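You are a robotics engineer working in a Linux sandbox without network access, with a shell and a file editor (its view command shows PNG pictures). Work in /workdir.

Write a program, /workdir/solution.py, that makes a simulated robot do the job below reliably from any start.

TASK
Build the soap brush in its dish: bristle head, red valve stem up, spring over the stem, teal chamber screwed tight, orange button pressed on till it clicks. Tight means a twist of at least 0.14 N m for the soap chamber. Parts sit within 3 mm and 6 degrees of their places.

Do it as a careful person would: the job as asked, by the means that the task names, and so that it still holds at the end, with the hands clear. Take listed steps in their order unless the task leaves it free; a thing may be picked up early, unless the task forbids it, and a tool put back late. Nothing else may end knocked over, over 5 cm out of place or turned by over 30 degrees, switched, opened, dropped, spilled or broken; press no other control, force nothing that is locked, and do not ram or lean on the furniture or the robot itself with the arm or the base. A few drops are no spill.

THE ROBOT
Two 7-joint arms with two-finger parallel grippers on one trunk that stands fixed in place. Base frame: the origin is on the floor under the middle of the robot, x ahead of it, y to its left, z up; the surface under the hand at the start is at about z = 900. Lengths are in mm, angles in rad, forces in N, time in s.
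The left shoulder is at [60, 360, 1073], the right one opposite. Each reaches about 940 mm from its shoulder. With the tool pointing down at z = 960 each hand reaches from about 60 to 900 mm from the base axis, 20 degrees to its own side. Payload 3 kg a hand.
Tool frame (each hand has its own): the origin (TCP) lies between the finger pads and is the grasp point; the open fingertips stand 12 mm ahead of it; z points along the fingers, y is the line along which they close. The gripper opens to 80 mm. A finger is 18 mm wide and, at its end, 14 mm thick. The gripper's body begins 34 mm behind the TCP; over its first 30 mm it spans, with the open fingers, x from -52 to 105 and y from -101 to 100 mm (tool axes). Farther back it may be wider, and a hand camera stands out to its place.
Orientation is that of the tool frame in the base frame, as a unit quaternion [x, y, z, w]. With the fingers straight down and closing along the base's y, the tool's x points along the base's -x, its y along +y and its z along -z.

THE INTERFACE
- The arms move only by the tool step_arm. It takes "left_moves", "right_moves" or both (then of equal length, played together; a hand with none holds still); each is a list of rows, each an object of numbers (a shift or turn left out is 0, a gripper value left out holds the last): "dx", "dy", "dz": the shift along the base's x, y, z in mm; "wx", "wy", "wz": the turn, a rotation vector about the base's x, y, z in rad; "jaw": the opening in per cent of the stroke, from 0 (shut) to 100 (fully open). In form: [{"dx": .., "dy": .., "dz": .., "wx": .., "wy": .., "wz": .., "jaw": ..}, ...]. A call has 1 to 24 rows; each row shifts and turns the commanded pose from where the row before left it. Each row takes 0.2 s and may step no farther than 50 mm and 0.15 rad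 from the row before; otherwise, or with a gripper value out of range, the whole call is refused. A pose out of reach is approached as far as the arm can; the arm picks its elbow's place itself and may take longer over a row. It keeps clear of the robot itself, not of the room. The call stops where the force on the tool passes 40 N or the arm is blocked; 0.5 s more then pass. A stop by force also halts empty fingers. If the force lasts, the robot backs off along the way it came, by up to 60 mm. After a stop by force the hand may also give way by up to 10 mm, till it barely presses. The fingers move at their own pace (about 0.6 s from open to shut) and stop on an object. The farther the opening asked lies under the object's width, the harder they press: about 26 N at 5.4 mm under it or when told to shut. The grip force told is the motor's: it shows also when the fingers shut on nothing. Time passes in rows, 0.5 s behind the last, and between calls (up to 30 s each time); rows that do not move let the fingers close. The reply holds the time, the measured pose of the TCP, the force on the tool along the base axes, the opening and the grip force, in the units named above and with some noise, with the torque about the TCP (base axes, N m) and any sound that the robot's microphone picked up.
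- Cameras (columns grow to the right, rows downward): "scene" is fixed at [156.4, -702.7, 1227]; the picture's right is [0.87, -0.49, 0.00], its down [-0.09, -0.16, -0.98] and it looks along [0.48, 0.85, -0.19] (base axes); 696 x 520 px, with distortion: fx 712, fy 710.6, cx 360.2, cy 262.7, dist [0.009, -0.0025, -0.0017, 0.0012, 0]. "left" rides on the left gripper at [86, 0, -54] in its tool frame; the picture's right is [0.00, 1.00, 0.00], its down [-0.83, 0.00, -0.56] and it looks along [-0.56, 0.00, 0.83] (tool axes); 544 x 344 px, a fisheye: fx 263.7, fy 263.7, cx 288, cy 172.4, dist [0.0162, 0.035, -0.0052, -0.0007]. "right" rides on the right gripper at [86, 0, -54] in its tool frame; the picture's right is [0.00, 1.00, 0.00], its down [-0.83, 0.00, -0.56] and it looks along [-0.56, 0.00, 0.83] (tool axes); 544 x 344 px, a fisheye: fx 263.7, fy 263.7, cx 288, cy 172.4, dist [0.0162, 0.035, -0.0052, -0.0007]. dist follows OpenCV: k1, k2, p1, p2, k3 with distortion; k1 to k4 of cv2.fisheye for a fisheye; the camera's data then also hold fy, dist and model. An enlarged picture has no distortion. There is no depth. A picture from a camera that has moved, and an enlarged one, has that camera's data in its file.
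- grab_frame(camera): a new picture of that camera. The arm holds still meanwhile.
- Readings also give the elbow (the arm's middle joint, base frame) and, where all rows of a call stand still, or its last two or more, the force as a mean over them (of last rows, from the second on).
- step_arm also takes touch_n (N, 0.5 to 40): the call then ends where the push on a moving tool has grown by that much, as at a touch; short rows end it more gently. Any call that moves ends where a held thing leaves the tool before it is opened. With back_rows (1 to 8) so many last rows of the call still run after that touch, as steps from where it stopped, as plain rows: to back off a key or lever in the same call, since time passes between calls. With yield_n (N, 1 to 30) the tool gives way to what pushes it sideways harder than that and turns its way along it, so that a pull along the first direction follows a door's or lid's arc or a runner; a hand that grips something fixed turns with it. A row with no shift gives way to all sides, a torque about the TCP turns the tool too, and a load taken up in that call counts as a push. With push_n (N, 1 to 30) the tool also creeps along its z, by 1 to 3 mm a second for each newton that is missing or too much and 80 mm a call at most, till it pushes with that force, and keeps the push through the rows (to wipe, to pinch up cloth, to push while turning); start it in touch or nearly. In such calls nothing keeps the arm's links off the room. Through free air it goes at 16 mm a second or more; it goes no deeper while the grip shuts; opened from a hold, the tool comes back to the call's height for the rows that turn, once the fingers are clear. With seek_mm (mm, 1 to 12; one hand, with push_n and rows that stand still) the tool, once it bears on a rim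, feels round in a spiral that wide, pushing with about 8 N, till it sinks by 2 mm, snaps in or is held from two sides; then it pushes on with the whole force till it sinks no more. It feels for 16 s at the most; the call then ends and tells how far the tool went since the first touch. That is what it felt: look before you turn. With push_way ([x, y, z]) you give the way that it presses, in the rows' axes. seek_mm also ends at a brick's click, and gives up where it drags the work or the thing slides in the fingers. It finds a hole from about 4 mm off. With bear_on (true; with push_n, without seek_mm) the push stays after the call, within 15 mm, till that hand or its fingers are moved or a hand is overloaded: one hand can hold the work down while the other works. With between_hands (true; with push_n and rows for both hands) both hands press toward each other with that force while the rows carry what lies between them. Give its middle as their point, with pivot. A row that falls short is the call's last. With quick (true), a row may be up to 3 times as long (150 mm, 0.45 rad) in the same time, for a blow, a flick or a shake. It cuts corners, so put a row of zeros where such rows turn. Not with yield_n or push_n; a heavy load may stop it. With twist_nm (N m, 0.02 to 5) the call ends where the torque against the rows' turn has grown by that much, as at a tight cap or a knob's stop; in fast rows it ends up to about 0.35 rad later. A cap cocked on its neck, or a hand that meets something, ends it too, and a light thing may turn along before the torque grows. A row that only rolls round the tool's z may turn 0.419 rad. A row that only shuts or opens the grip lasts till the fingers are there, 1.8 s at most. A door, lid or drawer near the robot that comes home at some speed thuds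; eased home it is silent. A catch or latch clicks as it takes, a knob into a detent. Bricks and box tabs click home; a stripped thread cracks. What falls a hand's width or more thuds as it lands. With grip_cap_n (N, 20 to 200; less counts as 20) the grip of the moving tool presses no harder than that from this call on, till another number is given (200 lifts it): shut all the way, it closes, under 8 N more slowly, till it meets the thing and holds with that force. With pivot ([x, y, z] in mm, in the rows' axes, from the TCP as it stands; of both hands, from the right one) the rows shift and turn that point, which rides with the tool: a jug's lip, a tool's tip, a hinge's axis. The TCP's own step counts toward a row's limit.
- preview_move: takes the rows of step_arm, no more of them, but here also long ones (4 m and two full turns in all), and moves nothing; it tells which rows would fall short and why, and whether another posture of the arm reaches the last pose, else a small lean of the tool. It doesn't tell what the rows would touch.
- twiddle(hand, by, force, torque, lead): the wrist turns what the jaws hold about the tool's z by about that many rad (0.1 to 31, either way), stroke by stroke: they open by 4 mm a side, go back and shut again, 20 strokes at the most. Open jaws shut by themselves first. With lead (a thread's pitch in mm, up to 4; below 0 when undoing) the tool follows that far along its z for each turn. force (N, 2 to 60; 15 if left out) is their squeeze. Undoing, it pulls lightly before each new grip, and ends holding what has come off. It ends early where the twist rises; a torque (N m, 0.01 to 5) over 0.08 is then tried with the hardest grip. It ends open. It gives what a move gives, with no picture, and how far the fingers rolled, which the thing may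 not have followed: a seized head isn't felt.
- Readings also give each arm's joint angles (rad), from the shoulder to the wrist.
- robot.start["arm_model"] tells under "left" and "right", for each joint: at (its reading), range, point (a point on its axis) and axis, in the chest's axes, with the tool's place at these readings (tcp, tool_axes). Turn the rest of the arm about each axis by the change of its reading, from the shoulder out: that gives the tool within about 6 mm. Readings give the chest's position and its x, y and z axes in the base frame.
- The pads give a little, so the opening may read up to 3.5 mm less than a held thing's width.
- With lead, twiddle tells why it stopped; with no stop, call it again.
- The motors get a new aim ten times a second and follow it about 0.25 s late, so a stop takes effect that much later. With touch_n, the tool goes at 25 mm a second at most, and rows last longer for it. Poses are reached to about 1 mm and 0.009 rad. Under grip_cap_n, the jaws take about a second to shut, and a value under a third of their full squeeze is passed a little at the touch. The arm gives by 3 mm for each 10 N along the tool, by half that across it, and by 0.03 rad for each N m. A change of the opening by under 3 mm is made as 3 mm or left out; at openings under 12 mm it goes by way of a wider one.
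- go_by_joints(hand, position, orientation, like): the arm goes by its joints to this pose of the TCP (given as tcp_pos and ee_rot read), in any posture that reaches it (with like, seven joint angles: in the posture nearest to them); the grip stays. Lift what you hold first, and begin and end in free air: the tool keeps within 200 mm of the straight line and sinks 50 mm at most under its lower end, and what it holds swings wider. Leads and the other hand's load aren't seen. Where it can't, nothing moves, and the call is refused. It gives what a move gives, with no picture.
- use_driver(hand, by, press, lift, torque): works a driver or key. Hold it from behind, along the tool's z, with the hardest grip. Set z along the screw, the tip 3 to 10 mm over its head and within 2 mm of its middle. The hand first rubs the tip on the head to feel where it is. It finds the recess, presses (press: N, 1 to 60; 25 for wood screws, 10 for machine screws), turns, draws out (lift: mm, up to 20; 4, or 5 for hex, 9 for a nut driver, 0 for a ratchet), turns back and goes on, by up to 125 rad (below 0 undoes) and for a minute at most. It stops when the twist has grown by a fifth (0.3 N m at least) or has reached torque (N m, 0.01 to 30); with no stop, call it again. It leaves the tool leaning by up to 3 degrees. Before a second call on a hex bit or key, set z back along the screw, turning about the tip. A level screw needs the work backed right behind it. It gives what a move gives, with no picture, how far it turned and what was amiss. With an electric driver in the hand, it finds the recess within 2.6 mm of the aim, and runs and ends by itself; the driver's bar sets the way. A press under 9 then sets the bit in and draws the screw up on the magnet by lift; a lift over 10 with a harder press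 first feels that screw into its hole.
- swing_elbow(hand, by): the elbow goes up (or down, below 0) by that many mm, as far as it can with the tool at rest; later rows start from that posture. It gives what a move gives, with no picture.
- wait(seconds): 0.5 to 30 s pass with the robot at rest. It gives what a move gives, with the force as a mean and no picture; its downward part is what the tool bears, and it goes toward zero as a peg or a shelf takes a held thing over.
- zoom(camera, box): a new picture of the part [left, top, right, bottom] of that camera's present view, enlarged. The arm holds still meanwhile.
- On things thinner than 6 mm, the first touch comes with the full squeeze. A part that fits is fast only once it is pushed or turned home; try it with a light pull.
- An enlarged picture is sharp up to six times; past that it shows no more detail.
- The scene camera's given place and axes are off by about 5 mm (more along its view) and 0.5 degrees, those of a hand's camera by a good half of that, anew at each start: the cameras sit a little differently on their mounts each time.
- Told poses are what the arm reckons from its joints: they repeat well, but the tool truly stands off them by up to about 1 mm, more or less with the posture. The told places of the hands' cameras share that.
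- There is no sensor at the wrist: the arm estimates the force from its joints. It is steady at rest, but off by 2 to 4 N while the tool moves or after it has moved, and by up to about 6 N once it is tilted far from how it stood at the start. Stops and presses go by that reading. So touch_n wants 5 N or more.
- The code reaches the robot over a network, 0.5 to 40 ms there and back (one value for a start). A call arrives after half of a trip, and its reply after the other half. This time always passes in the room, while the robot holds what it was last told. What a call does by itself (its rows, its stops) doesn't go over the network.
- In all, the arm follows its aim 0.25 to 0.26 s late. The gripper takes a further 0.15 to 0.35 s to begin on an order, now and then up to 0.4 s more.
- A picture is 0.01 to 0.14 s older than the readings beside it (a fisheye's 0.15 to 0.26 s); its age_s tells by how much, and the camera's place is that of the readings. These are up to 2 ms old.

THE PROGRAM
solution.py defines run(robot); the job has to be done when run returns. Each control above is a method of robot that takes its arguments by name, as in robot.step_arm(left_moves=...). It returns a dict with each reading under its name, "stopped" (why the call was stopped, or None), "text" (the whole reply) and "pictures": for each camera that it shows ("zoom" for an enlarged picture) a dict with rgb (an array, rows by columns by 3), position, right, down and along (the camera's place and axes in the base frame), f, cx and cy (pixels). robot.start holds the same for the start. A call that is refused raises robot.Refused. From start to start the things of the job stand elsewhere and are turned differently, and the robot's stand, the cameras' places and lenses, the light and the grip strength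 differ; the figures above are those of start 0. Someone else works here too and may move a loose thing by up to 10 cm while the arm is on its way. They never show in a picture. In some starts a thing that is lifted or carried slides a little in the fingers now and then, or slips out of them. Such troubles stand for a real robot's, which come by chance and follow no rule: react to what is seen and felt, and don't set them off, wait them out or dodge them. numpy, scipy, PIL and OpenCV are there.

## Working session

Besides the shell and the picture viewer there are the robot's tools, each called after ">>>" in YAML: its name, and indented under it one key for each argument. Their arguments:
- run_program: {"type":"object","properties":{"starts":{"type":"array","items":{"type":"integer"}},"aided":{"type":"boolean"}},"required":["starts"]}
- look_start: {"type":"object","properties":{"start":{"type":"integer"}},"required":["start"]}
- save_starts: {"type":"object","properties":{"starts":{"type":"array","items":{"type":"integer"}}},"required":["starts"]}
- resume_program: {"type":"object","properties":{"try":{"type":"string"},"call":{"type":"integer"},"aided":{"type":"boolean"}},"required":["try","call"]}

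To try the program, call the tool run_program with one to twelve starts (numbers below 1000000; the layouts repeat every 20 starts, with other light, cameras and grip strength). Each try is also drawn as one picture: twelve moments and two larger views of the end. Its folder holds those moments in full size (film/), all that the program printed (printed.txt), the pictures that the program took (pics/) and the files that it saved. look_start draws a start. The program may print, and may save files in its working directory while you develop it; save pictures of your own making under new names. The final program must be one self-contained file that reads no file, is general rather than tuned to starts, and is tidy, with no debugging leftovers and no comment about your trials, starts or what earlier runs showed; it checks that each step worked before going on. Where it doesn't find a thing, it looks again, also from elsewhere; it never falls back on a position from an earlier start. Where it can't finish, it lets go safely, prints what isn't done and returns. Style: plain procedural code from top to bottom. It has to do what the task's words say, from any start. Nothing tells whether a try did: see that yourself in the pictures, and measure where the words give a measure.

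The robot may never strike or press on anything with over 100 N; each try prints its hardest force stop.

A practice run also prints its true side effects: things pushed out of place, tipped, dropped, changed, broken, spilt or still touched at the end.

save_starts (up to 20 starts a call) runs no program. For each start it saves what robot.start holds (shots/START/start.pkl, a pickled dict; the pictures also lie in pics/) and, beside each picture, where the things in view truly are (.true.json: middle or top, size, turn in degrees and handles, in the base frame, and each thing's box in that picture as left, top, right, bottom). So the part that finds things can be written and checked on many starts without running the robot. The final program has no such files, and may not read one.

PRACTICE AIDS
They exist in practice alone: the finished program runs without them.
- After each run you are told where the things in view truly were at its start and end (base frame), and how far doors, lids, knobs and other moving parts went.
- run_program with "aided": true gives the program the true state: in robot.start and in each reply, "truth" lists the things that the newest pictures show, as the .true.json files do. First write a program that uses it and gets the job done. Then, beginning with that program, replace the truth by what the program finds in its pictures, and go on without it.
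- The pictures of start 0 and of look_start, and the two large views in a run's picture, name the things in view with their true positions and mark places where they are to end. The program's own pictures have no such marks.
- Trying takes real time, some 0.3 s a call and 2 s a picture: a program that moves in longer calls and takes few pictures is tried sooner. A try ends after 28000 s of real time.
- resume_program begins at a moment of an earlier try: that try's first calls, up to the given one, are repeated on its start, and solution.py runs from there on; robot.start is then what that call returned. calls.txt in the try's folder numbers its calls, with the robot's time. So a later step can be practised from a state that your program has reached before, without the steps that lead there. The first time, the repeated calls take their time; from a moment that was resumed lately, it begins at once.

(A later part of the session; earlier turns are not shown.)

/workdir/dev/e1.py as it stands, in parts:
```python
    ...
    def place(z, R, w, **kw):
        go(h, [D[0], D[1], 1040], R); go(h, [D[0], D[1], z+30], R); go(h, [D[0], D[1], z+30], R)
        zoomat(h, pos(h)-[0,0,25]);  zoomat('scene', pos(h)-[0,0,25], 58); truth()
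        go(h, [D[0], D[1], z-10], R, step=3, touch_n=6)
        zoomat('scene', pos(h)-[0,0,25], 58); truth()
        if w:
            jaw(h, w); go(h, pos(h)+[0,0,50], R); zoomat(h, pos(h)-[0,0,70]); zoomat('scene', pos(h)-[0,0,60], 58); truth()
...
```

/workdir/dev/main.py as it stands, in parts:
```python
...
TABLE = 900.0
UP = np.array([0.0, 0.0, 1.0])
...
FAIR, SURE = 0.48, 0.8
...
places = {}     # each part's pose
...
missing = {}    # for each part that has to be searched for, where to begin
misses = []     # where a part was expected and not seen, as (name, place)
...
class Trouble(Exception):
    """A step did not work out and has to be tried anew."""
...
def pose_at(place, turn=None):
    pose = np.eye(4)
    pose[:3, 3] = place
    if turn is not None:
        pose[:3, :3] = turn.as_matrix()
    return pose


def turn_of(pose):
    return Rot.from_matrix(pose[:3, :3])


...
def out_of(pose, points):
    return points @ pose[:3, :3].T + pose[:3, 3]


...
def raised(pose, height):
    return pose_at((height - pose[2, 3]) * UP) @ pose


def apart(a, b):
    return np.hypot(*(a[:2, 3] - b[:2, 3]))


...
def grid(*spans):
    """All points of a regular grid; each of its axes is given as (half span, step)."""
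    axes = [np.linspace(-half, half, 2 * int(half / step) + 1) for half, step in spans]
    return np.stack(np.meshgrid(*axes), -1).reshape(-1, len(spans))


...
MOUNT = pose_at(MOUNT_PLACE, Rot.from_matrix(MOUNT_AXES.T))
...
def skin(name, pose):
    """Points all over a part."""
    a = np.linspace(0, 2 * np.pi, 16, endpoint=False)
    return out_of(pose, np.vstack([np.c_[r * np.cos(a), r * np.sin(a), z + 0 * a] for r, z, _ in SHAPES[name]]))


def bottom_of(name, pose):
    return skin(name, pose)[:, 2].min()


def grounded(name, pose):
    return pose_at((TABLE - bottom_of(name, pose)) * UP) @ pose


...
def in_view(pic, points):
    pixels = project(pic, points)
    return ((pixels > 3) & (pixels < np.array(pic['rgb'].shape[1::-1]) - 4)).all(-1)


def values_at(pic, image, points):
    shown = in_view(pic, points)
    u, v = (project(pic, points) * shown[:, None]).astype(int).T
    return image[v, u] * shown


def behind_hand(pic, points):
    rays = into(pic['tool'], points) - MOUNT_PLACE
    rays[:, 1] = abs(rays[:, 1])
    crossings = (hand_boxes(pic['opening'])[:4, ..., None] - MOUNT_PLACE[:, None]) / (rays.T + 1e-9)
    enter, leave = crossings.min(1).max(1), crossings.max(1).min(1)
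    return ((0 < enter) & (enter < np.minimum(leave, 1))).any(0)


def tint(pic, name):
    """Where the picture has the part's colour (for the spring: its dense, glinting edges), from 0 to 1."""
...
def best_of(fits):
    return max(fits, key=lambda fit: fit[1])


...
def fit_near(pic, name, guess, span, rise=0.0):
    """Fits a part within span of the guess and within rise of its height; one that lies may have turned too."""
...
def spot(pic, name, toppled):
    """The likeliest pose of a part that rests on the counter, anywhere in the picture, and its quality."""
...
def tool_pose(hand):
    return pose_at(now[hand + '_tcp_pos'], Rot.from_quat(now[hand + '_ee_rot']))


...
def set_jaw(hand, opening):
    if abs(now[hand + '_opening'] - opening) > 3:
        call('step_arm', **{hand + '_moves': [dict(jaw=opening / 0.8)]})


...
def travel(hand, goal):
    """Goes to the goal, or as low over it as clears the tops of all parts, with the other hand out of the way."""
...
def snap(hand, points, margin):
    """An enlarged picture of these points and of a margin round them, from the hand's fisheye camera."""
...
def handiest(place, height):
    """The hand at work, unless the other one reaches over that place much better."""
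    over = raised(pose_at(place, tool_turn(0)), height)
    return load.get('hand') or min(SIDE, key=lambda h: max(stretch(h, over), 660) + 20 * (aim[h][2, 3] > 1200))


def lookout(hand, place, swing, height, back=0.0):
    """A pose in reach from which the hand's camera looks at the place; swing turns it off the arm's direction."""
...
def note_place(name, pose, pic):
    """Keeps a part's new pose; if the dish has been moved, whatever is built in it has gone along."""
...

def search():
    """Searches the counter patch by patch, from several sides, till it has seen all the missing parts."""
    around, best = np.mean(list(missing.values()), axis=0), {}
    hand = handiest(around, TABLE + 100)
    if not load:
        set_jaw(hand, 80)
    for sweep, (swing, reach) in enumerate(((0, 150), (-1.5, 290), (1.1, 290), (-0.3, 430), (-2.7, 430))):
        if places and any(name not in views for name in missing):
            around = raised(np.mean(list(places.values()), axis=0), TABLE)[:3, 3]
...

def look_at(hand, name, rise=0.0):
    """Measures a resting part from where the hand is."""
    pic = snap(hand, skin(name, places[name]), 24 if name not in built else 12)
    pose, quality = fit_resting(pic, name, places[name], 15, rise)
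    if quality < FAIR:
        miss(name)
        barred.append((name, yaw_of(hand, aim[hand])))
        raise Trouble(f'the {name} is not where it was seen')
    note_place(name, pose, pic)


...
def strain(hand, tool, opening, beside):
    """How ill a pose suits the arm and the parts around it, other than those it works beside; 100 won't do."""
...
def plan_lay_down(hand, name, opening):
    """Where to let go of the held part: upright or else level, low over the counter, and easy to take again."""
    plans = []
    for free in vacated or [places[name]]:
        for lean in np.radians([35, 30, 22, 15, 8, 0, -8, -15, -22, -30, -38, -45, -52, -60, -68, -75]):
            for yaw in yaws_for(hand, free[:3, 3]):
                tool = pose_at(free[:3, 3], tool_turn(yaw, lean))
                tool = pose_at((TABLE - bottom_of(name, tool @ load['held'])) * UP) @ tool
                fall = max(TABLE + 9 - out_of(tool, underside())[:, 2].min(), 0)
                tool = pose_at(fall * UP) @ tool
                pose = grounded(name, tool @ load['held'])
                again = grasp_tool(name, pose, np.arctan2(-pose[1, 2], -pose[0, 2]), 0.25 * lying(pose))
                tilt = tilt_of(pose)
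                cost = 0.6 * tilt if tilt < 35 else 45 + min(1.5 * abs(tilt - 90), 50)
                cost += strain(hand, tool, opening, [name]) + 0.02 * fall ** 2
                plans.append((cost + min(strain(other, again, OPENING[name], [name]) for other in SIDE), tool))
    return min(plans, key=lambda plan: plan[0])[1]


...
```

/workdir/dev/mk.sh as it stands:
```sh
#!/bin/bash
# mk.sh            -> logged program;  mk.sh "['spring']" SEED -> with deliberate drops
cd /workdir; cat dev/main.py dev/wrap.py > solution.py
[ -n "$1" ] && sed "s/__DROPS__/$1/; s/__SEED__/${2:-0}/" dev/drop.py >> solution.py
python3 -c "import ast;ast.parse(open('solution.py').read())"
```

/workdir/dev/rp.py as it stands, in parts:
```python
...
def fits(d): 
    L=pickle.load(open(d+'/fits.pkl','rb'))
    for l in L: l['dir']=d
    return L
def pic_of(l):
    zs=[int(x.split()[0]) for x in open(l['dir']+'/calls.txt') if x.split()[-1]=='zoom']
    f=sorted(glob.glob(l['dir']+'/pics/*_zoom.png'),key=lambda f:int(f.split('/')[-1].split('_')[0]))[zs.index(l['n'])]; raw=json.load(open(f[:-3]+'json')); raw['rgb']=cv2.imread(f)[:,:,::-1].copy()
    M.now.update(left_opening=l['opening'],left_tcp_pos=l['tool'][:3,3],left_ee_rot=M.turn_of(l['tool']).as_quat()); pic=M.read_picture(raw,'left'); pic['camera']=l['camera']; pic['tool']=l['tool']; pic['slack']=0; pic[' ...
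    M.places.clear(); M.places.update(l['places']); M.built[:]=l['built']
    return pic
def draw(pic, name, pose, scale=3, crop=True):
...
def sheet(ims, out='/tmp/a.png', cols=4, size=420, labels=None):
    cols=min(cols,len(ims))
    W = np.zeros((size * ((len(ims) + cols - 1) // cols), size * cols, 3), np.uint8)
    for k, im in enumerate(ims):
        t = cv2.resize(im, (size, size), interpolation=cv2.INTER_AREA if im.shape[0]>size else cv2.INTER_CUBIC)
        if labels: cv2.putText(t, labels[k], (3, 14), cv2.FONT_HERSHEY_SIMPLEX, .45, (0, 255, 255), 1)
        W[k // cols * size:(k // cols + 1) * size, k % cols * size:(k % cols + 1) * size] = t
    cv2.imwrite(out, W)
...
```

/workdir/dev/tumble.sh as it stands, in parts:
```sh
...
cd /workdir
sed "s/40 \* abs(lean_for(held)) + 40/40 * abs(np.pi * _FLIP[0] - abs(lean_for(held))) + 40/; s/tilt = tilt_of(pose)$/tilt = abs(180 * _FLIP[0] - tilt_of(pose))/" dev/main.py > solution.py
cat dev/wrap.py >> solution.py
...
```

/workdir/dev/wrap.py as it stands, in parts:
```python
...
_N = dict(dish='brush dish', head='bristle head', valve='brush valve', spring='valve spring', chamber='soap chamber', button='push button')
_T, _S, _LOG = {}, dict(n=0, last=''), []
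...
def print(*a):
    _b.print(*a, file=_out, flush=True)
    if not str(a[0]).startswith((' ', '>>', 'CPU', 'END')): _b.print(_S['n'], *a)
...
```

```bash
cd /workdir && cat > /tmp/t.py <<'E'
import sys; sys.path.insert(0,'dev')
from rp import *
L=fits('runs/035_start18'); ims=[];lab=[]
true=M.pose_at([795,221,900])
for l in L:
    if l['f']=='spot' and l['name']=='head' and l['n']<96:
        pic=pic_of(l)
        v=M.in_view(pic,M.skin('head',true)).mean()
        if v>0.3:
            p,q=M.fit_near(pic,'head',true,6,rise=8)
            print(l['n'],'view',v,'behind',M.behind_hand(pic,M.skin('head',true)).mean(),'spot q %.2f'%l['q'],'fit q %.2f'%q,p[:3,3],pic['camera'][:3,3], M.values_at(pic,M.tint(pic,'head'),M.out_of(true,30*M.UP)[None]))
            ims.append(draw(pic,'head',p,crop=False,scale=1)); lab.append(str(l['n']))
sheet(ims,labels=lab)
E
python3 /tmp/t.py; grep -n " t[0-9]* [lr] n" runs/035_start18/log.txt | head -12 | cut -c1-120
```

```text
23 view 0.5721153846153846 behind 0.4230769230769231 spot q 0.19 fit q 0.77 [796.09 221.14 894.36] [ 586.41  -97.66 1193.31] [1.]
28 view 1.0 behind 0.4230769230769231 spot q 0.00 fit q 0.86 [795.6  220.38 895.19] [ 586.42  -97.66 1193.31] [0.92]
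38 view 0.33653846153846156 behind 0.0 spot q 0.28 fit q 1.26 [793.22 221.5  898.06] [ 585.99  109.3  1193.2 ] [0.]
91 view 0.3605769230769231 behind 0.0 spot q 0.32 fit q 0.74 [796.68 221.75 896.94] [ 403.64  -22.68 1195.19] [1.]
95 view 1.0 behind 0.0 spot q 1.00 fit q 1.03 [794.77 220.59 898.3 ] [ 403.64  -22.68 1195.19] [1.]
2:    1 t2 r n10  [ 379.9 -440.6 1220.2] yaw0 lean0.0 o79.9 F[ 0.  -0.3  0. ] Tz0.22  
3:    2 t4 l n7  [ 489.9   78.9 1139.8] yaw-33 lean0.3 o79.9 F[-1.  -0.9 -0.4] Tz-0.07  
10:    8 t17 l n13  [ 688.3   -7.8 1139.3] yaw-117 lean0.3 o79.9 F[-1.4 -1.1  0.2] Tz-0.13  
11:   18 t30 l n21  [ 659.6  -51.8 1139.9] yaw32 lean0.2 o79.9 F[-0.1 -0.8  0.3] Tz0.02  
13:   29 t41 l n13  [ 644.1   45.4 1139.8] yaw-48 lean0.2 o79.9 F[-0.1 -1.1 -0.4] Tz0.02  
16:   45 t110 l n20  [ 683.5  -15.6 1139.5] yaw-186 lean0.1 o79.9 F[-1.7 -1.1 -1.7] Tz0.0  
20:   59 t183 l n24  [ 690.7   94.  1010.2] yaw3 lean0.3 o79.9 F[ 0.4 -0.8  0. ] Tz0.05  
21:   60 t184 l n4  [691.9 103.6 999.2] yaw19 lean0.3 o79.9 F[-0.9 -1.4 -0.2] Tz-0.06  
23:   62 t188 l n13  [693.8 102.8 999.4] yaw-62 lean0.2 o79.9 F[-0.1  0.2 -0.1] Tz-0.13  
25:   64 t192 l n12  [693.4 103.7 999.4] yaw-137 lean0.1 o79.9 F[-0.2 -1.6 -0.3] Tz-0.09  
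27:   66 t196 l n15  [ 539.7   46.5 1010. ] yaw-33 lean0.2 o79.9 F[-0.6 -0.6  0.4] Tz-0.01  
32:   68 t198 l n8  [694.7 103.  999.1] yaw-22 lean0.2 o79.9 F[ 0.5 -0.5 -0.8] Tz-0.08  
```

View /tmp/a.png

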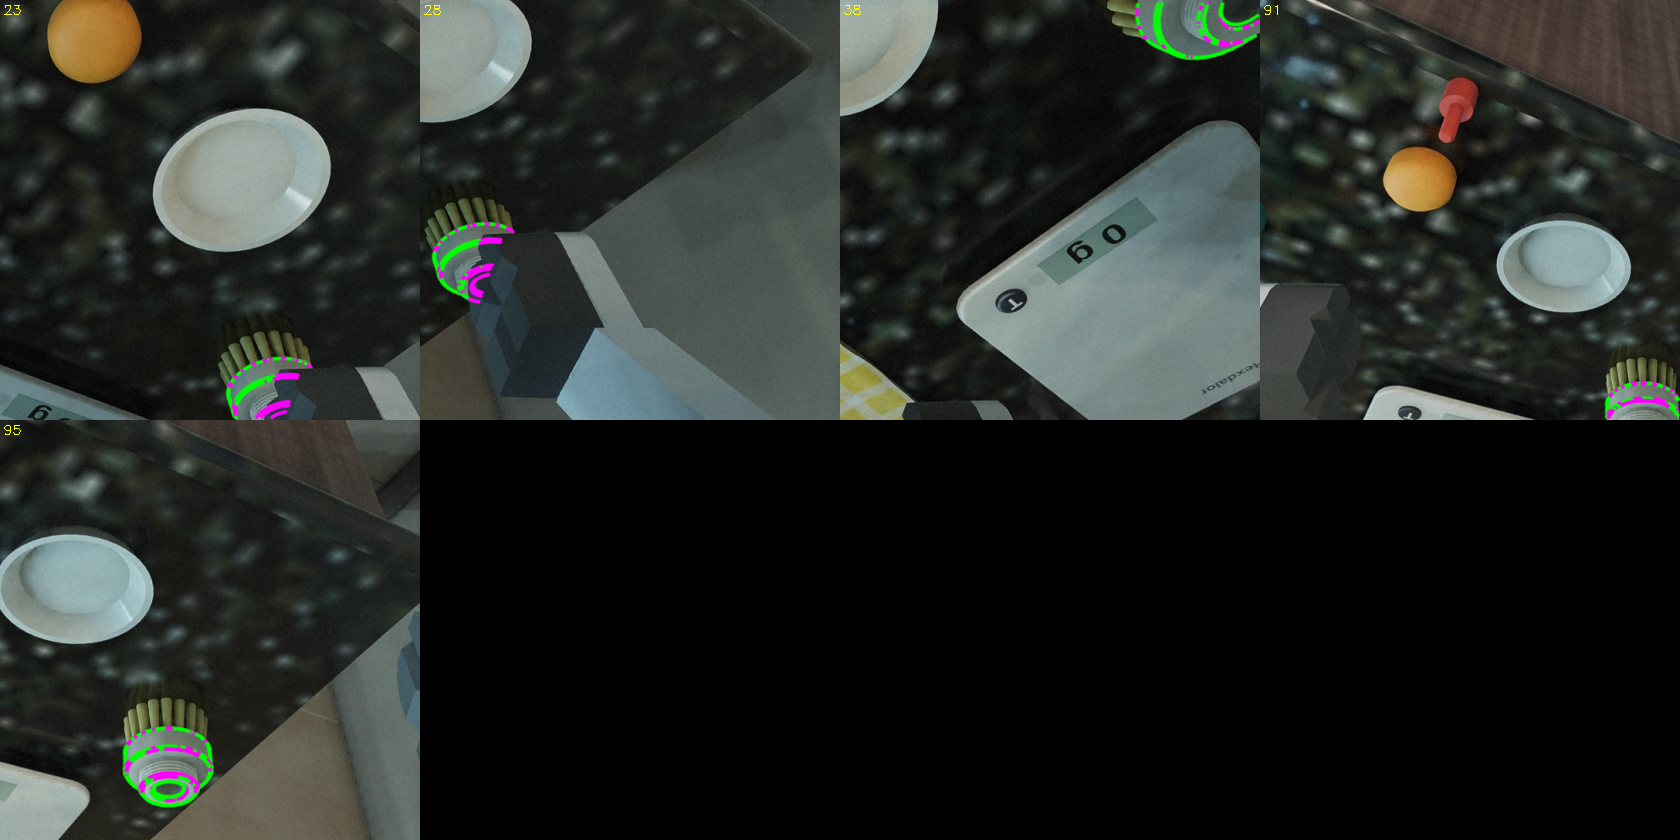

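```bash
cd /workdir && python3 - <<'E'
s=open('dev/main.py').read()
a=s.index('def search():'); b=s.index('def look_at(')
s=s[:a]+'''def work_area():
    return raised(np.mean([*places.values(), *vacated], axis=0), TABLE)


def patches(hand, around):
    """Enlarged pictures of the counter that together fill the camera's view, beginning around this place."""
    camera = tool_pose(hand) @ MOUNT
    rays = (turn_of(camera) * Rot.from_rotvec(grid((0.36, 0.36), (0.72, 0.36), (0, 1)))).apply(UP)
    middles = camera[:3, 3] + rays * (TABLE - camera[2, 3]) / rays[:, 2:]
    for middle in sorted(middles, key=lambda middle: np.linalg.norm(middle - around)):
        if np.linalg.norm(middle - around) < 450:
            yield snap(hand, middle[None], 0.36 * np.linalg.norm(middle - camera[:3, 3]))


def note_sighting(name, sightings):
    pose, _, pic = best_of(sightings)
    note_place(name, grounded(name, pose) if bottom_of(name, pose) < TABLE + 3 + pic['slack'] else pose, pic)


def search():
    """Searches the counter from several sides, till each missing part is seen beyond doubt or from two of them."""
    around, sightings = np.mean(list(missing.values()), axis=0), {name: [] for name in missing}
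    hand = handiest(around, TABLE + 100)
    set_jaw(hand, 80)
    for sweep, swing in enumerate((0, -1.5, 1.1, -0.3, -2.7)):
        if places and (sweep > 2 or any(name not in views for name in missing)):
            around = work_area()[:3, 3]
        travel(hand, lookout(hand, around, swing, TABLE + 240, back=110 * max(np.cos(swing), 0)))
        for pic in patches(hand, around):
            for name in list(missing):
                pose, quality = spot(pic, name, toppled=name in views or sweep > 2)
                if quality > 0.55:
                    alike = [seen for seen in sightings[name]
                             if apart(seen[0], pose) < 15 and apart(seen[2]['camera'], pic['camera']) > 30]
                    sightings[name].append((pose, quality, pic))
                    if quality > SURE or alike:
                        note_sighting(name, alike + [(pose, quality, pic)])
            if not missing:
                return
    for name in [name for name in missing if sightings[name]]:
        note_sighting(name, sightings[name])
    if missing:
        misses.clear()
        raise Trouble('cannot see the ' + ', '.join(missing))


'''+s[b:]
s=s.replace('''                cost += strain(hand, tool, opening, [name]) + 0.02 * fall ** 2
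''','''                cost += strain(hand, tool, opening, [name]) + 0.02 * fall ** 2 + 0.08 * apart(free, middle)
''')
s=s.replace('''    plans = []
    for free in vacated or [places[name]]:''','''    plans, middle = [], work_area()
    for free in vacated or [places[name]]:''')
open('dev/main.py','w').write(s)
E
cat > dev/exp_search.py <<'E'
def build():
    search()
    print('FOUND', _S['n'], {n: float(np.round(np.hypot(*(p[:2,3]-np.array(_T[_N[n]]['centre'][:2]))))) for n,p in places.items()})
E
cat dev/main.py dev/wrap.py dev/exp_search.py > solution.py
```

```text
(no output)
```

>>> run_program:
  starts: [18,38,2,28,22,13]
  aided: true

```text
start 18: the program ran to its end; ended at 26 s after 13 calls; force stops 0; side effects: none; picture: runs/036_start18/film.png
truly, at the start (base frame, mm): brush dish middle [694.0, 104.0, 908.0], turned -109.0 degrees; bristle head middle [795.0, 221.0, 923.0], turned 129.0 degrees; brush valve middle [608.0, -2.0, 922.0], turned 123.0 degrees; valve spring middle [817.0, -25.0, 912.0], turned 108.0 degrees; soap chamber middle [765.0, -101.0, 926.0], turned 58.0 degrees; push button middle [671.0, -2.0, 912.0], turned 86.0 degrees; kitchen scale tare button middle [897.0, 70.0, 919.0], slid to -0.0 (shut 0.0, open 2.0); dish cloth middle [945.0, -123.0, 904.0], its own corners [[850.0, -28.0, 903.0], [851.0, -217.0, 904.0], [1039.0, -214.0, 903.0], [1037.0, -31.0, 903.0]], 100% lying open; mug of coffee middle [940.0, -335.0, 947.0], turned -120.0 degrees
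truly, at the end (base frame, mm): brush dish middle [694.0, 104.0, 908.0], turned -109.0 degrees; bristle head middle [795.0, 221.0, 923.0], turned 129.0 degrees; brush valve middle [608.0, -2.0, 922.0], turned 123.0 degrees; valve spring middle [817.0, -25.0, 912.0], turned 108.0 degrees; soap chamber middle [765.0, -101.0, 926.0], turned 58.0 degrees; push button middle [671.0, -2.0, 912.0], turned 86.0 degrees
truly, parts that move: kitchen scale tare button slides from 0 (shut) to 2 (open) mm: -0 at the start, -0 to -0 on the way, -0 at the end
13 FOUND 13 {'valve': 1.0, 'button': 2.0, 'spring': 1.0, 'chamber': 2.0, 'dish': 2.0, 'head': 3.0}
13 The brush is built.

start 38: the program ran to its end; ended at 32 s after 18 calls; force stops 0; side effects: none; picture: runs/036_start38/film.png
truly, at the start (base frame, mm): brush dish middle [694.0, 104.0, 908.0], turned -109.0 degrees; bristle head middle [795.0, 221.0, 923.0], turned 129.0 degrees; brush valve middle [608.0, -2.0, 922.0], turned 123.0 degrees; valve spring middle [817.0, -25.0, 912.0], turned 108.0 degrees; soap chamber middle [765.0, -101.0, 926.0], turned 58.0 degrees; push button middle [671.0, -2.0, 912.0], turned 86.0 degrees
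truly, at the end (base frame, mm): brush dish middle [694.0, 104.0, 908.0], turned -109.0 degrees; bristle head middle [795.0, 221.0, 923.0], turned 129.0 degrees; brush valve middle [608.0, -2.0, 922.0], turned 123.0 degrees; valve spring middle [817.0, -25.0, 912.0], turned 108.0 degrees; soap chamber middle [765.0, -101.0, 926.0], turned 58.0 degrees; push button middle [671.0, -2.0, 912.0], turned 86.0 degrees; kitchen scale tare button middle [897.0, 70.0, 919.0], slid to -0.0 (shut 0.0, open 2.0); dish cloth middle [945.0, -123.0, 904.0], its own corners [[850.0, -28.0, 903.0], [851.0, -217.0, 904.0], [1039.0, -214.0, 903.0], [1037.0, -31.0, 903.0]], 100% lying open; kitchen scale middle [980.0, 130.0, 909.0], turned -87.0 degrees
truly, parts that move: kitchen scale tare button slides from 0 (shut) to 2 (open) mm: -0 at the start, -0 to -0 on the way, -0 at the end
18 FOUND 18 {'valve': 2.0, 'button': 1.0, 'chamber': 1.0, 'dish': 2.0, 'head': 3.0, 'spring': 4.0}
18 The brush is built.

start 2: the program ran to its end; ended at 13 s after 9 calls; force stops 0; side effects: none; picture: runs/036_start2/film.png
truly, at the start (base frame, mm): brush dish middle [692.0, 137.0, 908.0], turned -71.0 degrees; bristle head middle [704.0, 0.0, 923.0], turned -30.0 degrees; brush valve middle [597.0, 73.0, 922.0], turned -56.0 degrees; valve spring middle [631.0, 19.0, 912.0], turned -157.0 degrees; soap chamber middle [683.0, -107.0, 926.0], turned -115.0 degrees; push button middle [808.0, -56.0, 912.0], turned -1.0 degrees
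truly, at the end (base frame, mm): brush dish middle [692.0, 137.0, 908.0], turned -71.0 degrees; bristle head middle [704.0, 0.0, 923.0], turned -30.0 degrees; brush valve middle [597.0, 73.0, 922.0], turned -56.0 degrees; valve spring middle [631.0, 19.0, 912.0], turned -157.0 degrees; soap chamber middle [683.0, -107.0, 926.0], turned -115.0 degrees; push button middle [808.0, -56.0, 912.0], turned -1.0 degrees
9 FOUND 9 {'valve': 2.0, 'spring': 3.0, 'dish': 2.0, 'head': 2.0, 'chamber': 3.0, 'button': 3.0}
9 The brush is built.

start 28: the program ran to its end; ended at 12 s after 8 calls; force stops 0; side effects: none; picture: runs/036_start28/film.png
truly, at the start (base frame, mm): brush dish middle [581.0, -94.0, 908.0], turned 41.0 degrees; bristle head middle [461.0, 164.0, 923.0], turned 65.0 degrees; brush valve middle [458.0, 14.0, 922.0], turned -26.0 degrees; valve spring middle [629.0, 141.0, 912.0], turned -50.0 degrees; soap chamber middle [641.0, 4.0, 926.0], turned -97.0 degrees; push button middle [516.0, 55.0, 912.0], turned -147.0 degrees; kitchen scale tare button middle [655.0, 189.0, 919.0], slid to -0.0 (shut 0.0, open 2.0); kitchen scale middle [672.0, 290.0, 909.0], turned -42.0 degrees; kitchen roll middle [820.0, 495.0, 1024.0], turned -45.0 degrees; milk jug middle [870.0, 339.0, 950.0], turned -135.0 degrees; dish cloth middle [825.0, 86.0, 904.0], its own corners [[692.0, 86.0, 903.0], [826.0, -47.0, 904.0], [957.0, 89.0, 903.0], [825.0, 217.0, 903.0]], 100% lying open; blender speed dial middle [931.0, 182.0, 985.0], turned to 0.0 degrees (shut 0.0, open 120.0); blender jug middle [1015.0, 230.0, 1153.0], turned -45.0 degrees; kitchen roll stand middle [820.0, 495.0, 1037.0], turned -45.0 degrees
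truly, at the end (base frame, mm): brush dish middle [581.0, -94.0, 908.0], turned 41.0 degrees; bristle head middle [461.0, 164.0, 923.0], turned 65.0 degrees; brush valve middle [458.0, 14.0, 922.0], turned -26.0 degrees; valve spring middle [629.0, 141.0, 912.0], turned -50.0 degrees; soap chamber middle [641.0, 4.0, 926.0], turned -97.0 degrees; push button middle [516.0, 55.0, 912.0], turned -147.0 degrees; kitchen scale tare button middle [655.0, 189.0, 919.0], slid to -0.0 (shut 0.0, open 2.0); kitchen scale middle [672.0, 290.0, 909.0], turned -42.0 degrees; dish cloth middle [825.0, 86.0, 904.0], its own corners [[692.0, 86.0, 903.0], [826.0, -47.0, 904.0], [957.0, 89.0, 903.0], [825.0, 217.0, 903.0]], 100% lying open
truly, parts that move: kitchen scale tare button slides from 0 (shut) to 2 (open) mm: -0 at the start, -0 to -0 on the way, -0 at the end; blender speed dial turns from 0 (shut) to 120 (open) degrees: 0 at the start, 0 to 0 on the way, 0 at the end
8 FOUND 8 {'dish': 3.0, 'valve': 3.0, 'button': 4.0, 'spring': 1.0, 'chamber': 3.0, 'head': 4.0}
8 The brush is built.

start 22: the program ran to its end; ended at 14 s after 9 calls; force stops 0; side effects: none; picture: runs/036_start22/film.png
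truly, at the start (base frame, mm): brush dish middle [692.0, 137.0, 908.0], turned -71.0 degrees; bristle head middle [704.0, 0.0, 923.0], turned -30.0 degrees; brush valve middle [597.0, 73.0, 922.0], turned -56.0 degrees; valve spring middle [631.0, 19.0, 912.0], turned -157.0 degrees; soap chamber middle [683.0, -107.0, 926.0], turned -115.0 degrees; push button middle [808.0, -56.0, 912.0], turned -1.0 degrees; mug of coffee middle [940.0, -335.0, 947.0], turned -120.0 degrees; dish cloth middle [945.0, -123.0, 904.0], its own corners [[850.0, -28.0, 903.0], [851.0, -217.0, 904.0], [1039.0, -214.0, 903.0], [1037.0, -31.0, 903.0]], 100% lying open
truly, at the end (base frame, mm): brush dish middle [692.0, 137.0, 908.0], turned -71.0 degrees; bristle head middle [704.0, 0.0, 923.0], turned -30.0 degrees; brush valve middle [597.0, 73.0, 922.0], turned -56.0 degrees; valve spring middle [631.0, 19.0, 912.0], turned -157.0 degrees; soap chamber middle [683.0, -107.0, 926.0], turned -115.0 degrees; push button middle [808.0, -56.0, 912.0], turned -1.0 degrees
9 FOUND 9 {'valve': 2.0, 'spring': 4.0, 'dish': 2.0, 'head': 2.0, 'chamber': 3.0, 'button': 5.0}
9 The brush is built.

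start 13: the program ran to its end; ended at 21 s after 18 calls; force stops 0; side effects: none; picture: runs/036_start13/film.png
truly, at the start (base frame, mm): brush dish middle [441.0, 141.0, 908.0], turned 154.0 degrees; bristle head middle [361.0, 218.0, 923.0], turned -177.0 degrees; brush valve middle [535.0, 79.0, 922.0], turned -63.0 degrees; valve spring middle [413.0, -28.0, 912.0], turned -49.0 degrees; soap chamber middle [571.0, -46.0, 926.0], turned -169.0 degrees; push button middle [461.0, -59.0, 912.0], turned 20.0 degrees; kitchen scale tare button middle [584.0, 189.0, 919.0], slid to -0.0 (shut 0.0, open 2.0); kitchen scale middle [601.0, 290.0, 909.0], turned -42.0 degrees; knob middle [750.0, 495.0, 1175.0], turned -45.0 degrees; dish cloth middle [755.0, 86.0, 904.0], its own corners [[621.0, 86.0, 903.0], [755.0, -47.0, 904.0], [886.0, 89.0, 903.0], [755.0, 217.0, 903.0]], 100% lying open
truly, at the end (base frame, mm): brush dish middle [441.0, 141.0, 908.0], turned 154.0 degrees; bristle head middle [361.0, 218.0, 923.0], turned -177.0 degrees; brush valve middle [535.0, 79.0, 922.0], turned -63.0 degrees; valve spring middle [413.0, -28.0, 912.0], turned -49.0 degrees; soap chamber middle [571.0, -46.0, 926.0], turned -169.0 degrees; push button middle [461.0, -59.0, 912.0], turned 20.0 degrees; kitchen scale tare button middle [584.0, 189.0, 919.0], slid to -0.0 (shut 0.0, open 2.0); kitchen scale middle [601.0, 290.0, 909.0], turned -42.0 degrees; dish cloth middle [755.0, 86.0, 904.0], its own corners [[621.0, 86.0, 903.0], [755.0, -47.0, 904.0], [886.0, 89.0, 903.0], [755.0, 217.0, 903.0]], 100% lying open; kitchen roll middle [750.0, 495.0, 1024.0], turned -45.0 degrees; blender speed dial middle [861.0, 182.0, 985.0], turned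 to 0.0 degrees (shut 0.0, open 120.0)
truly, parts that move: kitchen scale tare button slides from 0 (shut) to 2 (open) mm: -0 at the start, -0 to -0 on the way, -0 at the end; blender speed dial turns from 0 (shut) to 120 (open) degrees: 0 at the start, 0 to 0 on the way, 0 at the end
18 FOUND 18 {'valve': 5.0, 'spring': 9.0, 'chamber': 5.0, 'button': 5.0, 'head': 5.0, 'dish': 5.0}
18 The brush is built.
```

```bash
cd /workdir && cp dev/main.py dev/main_v4.py && dev/mk.sh
```

```text
(no output)
```

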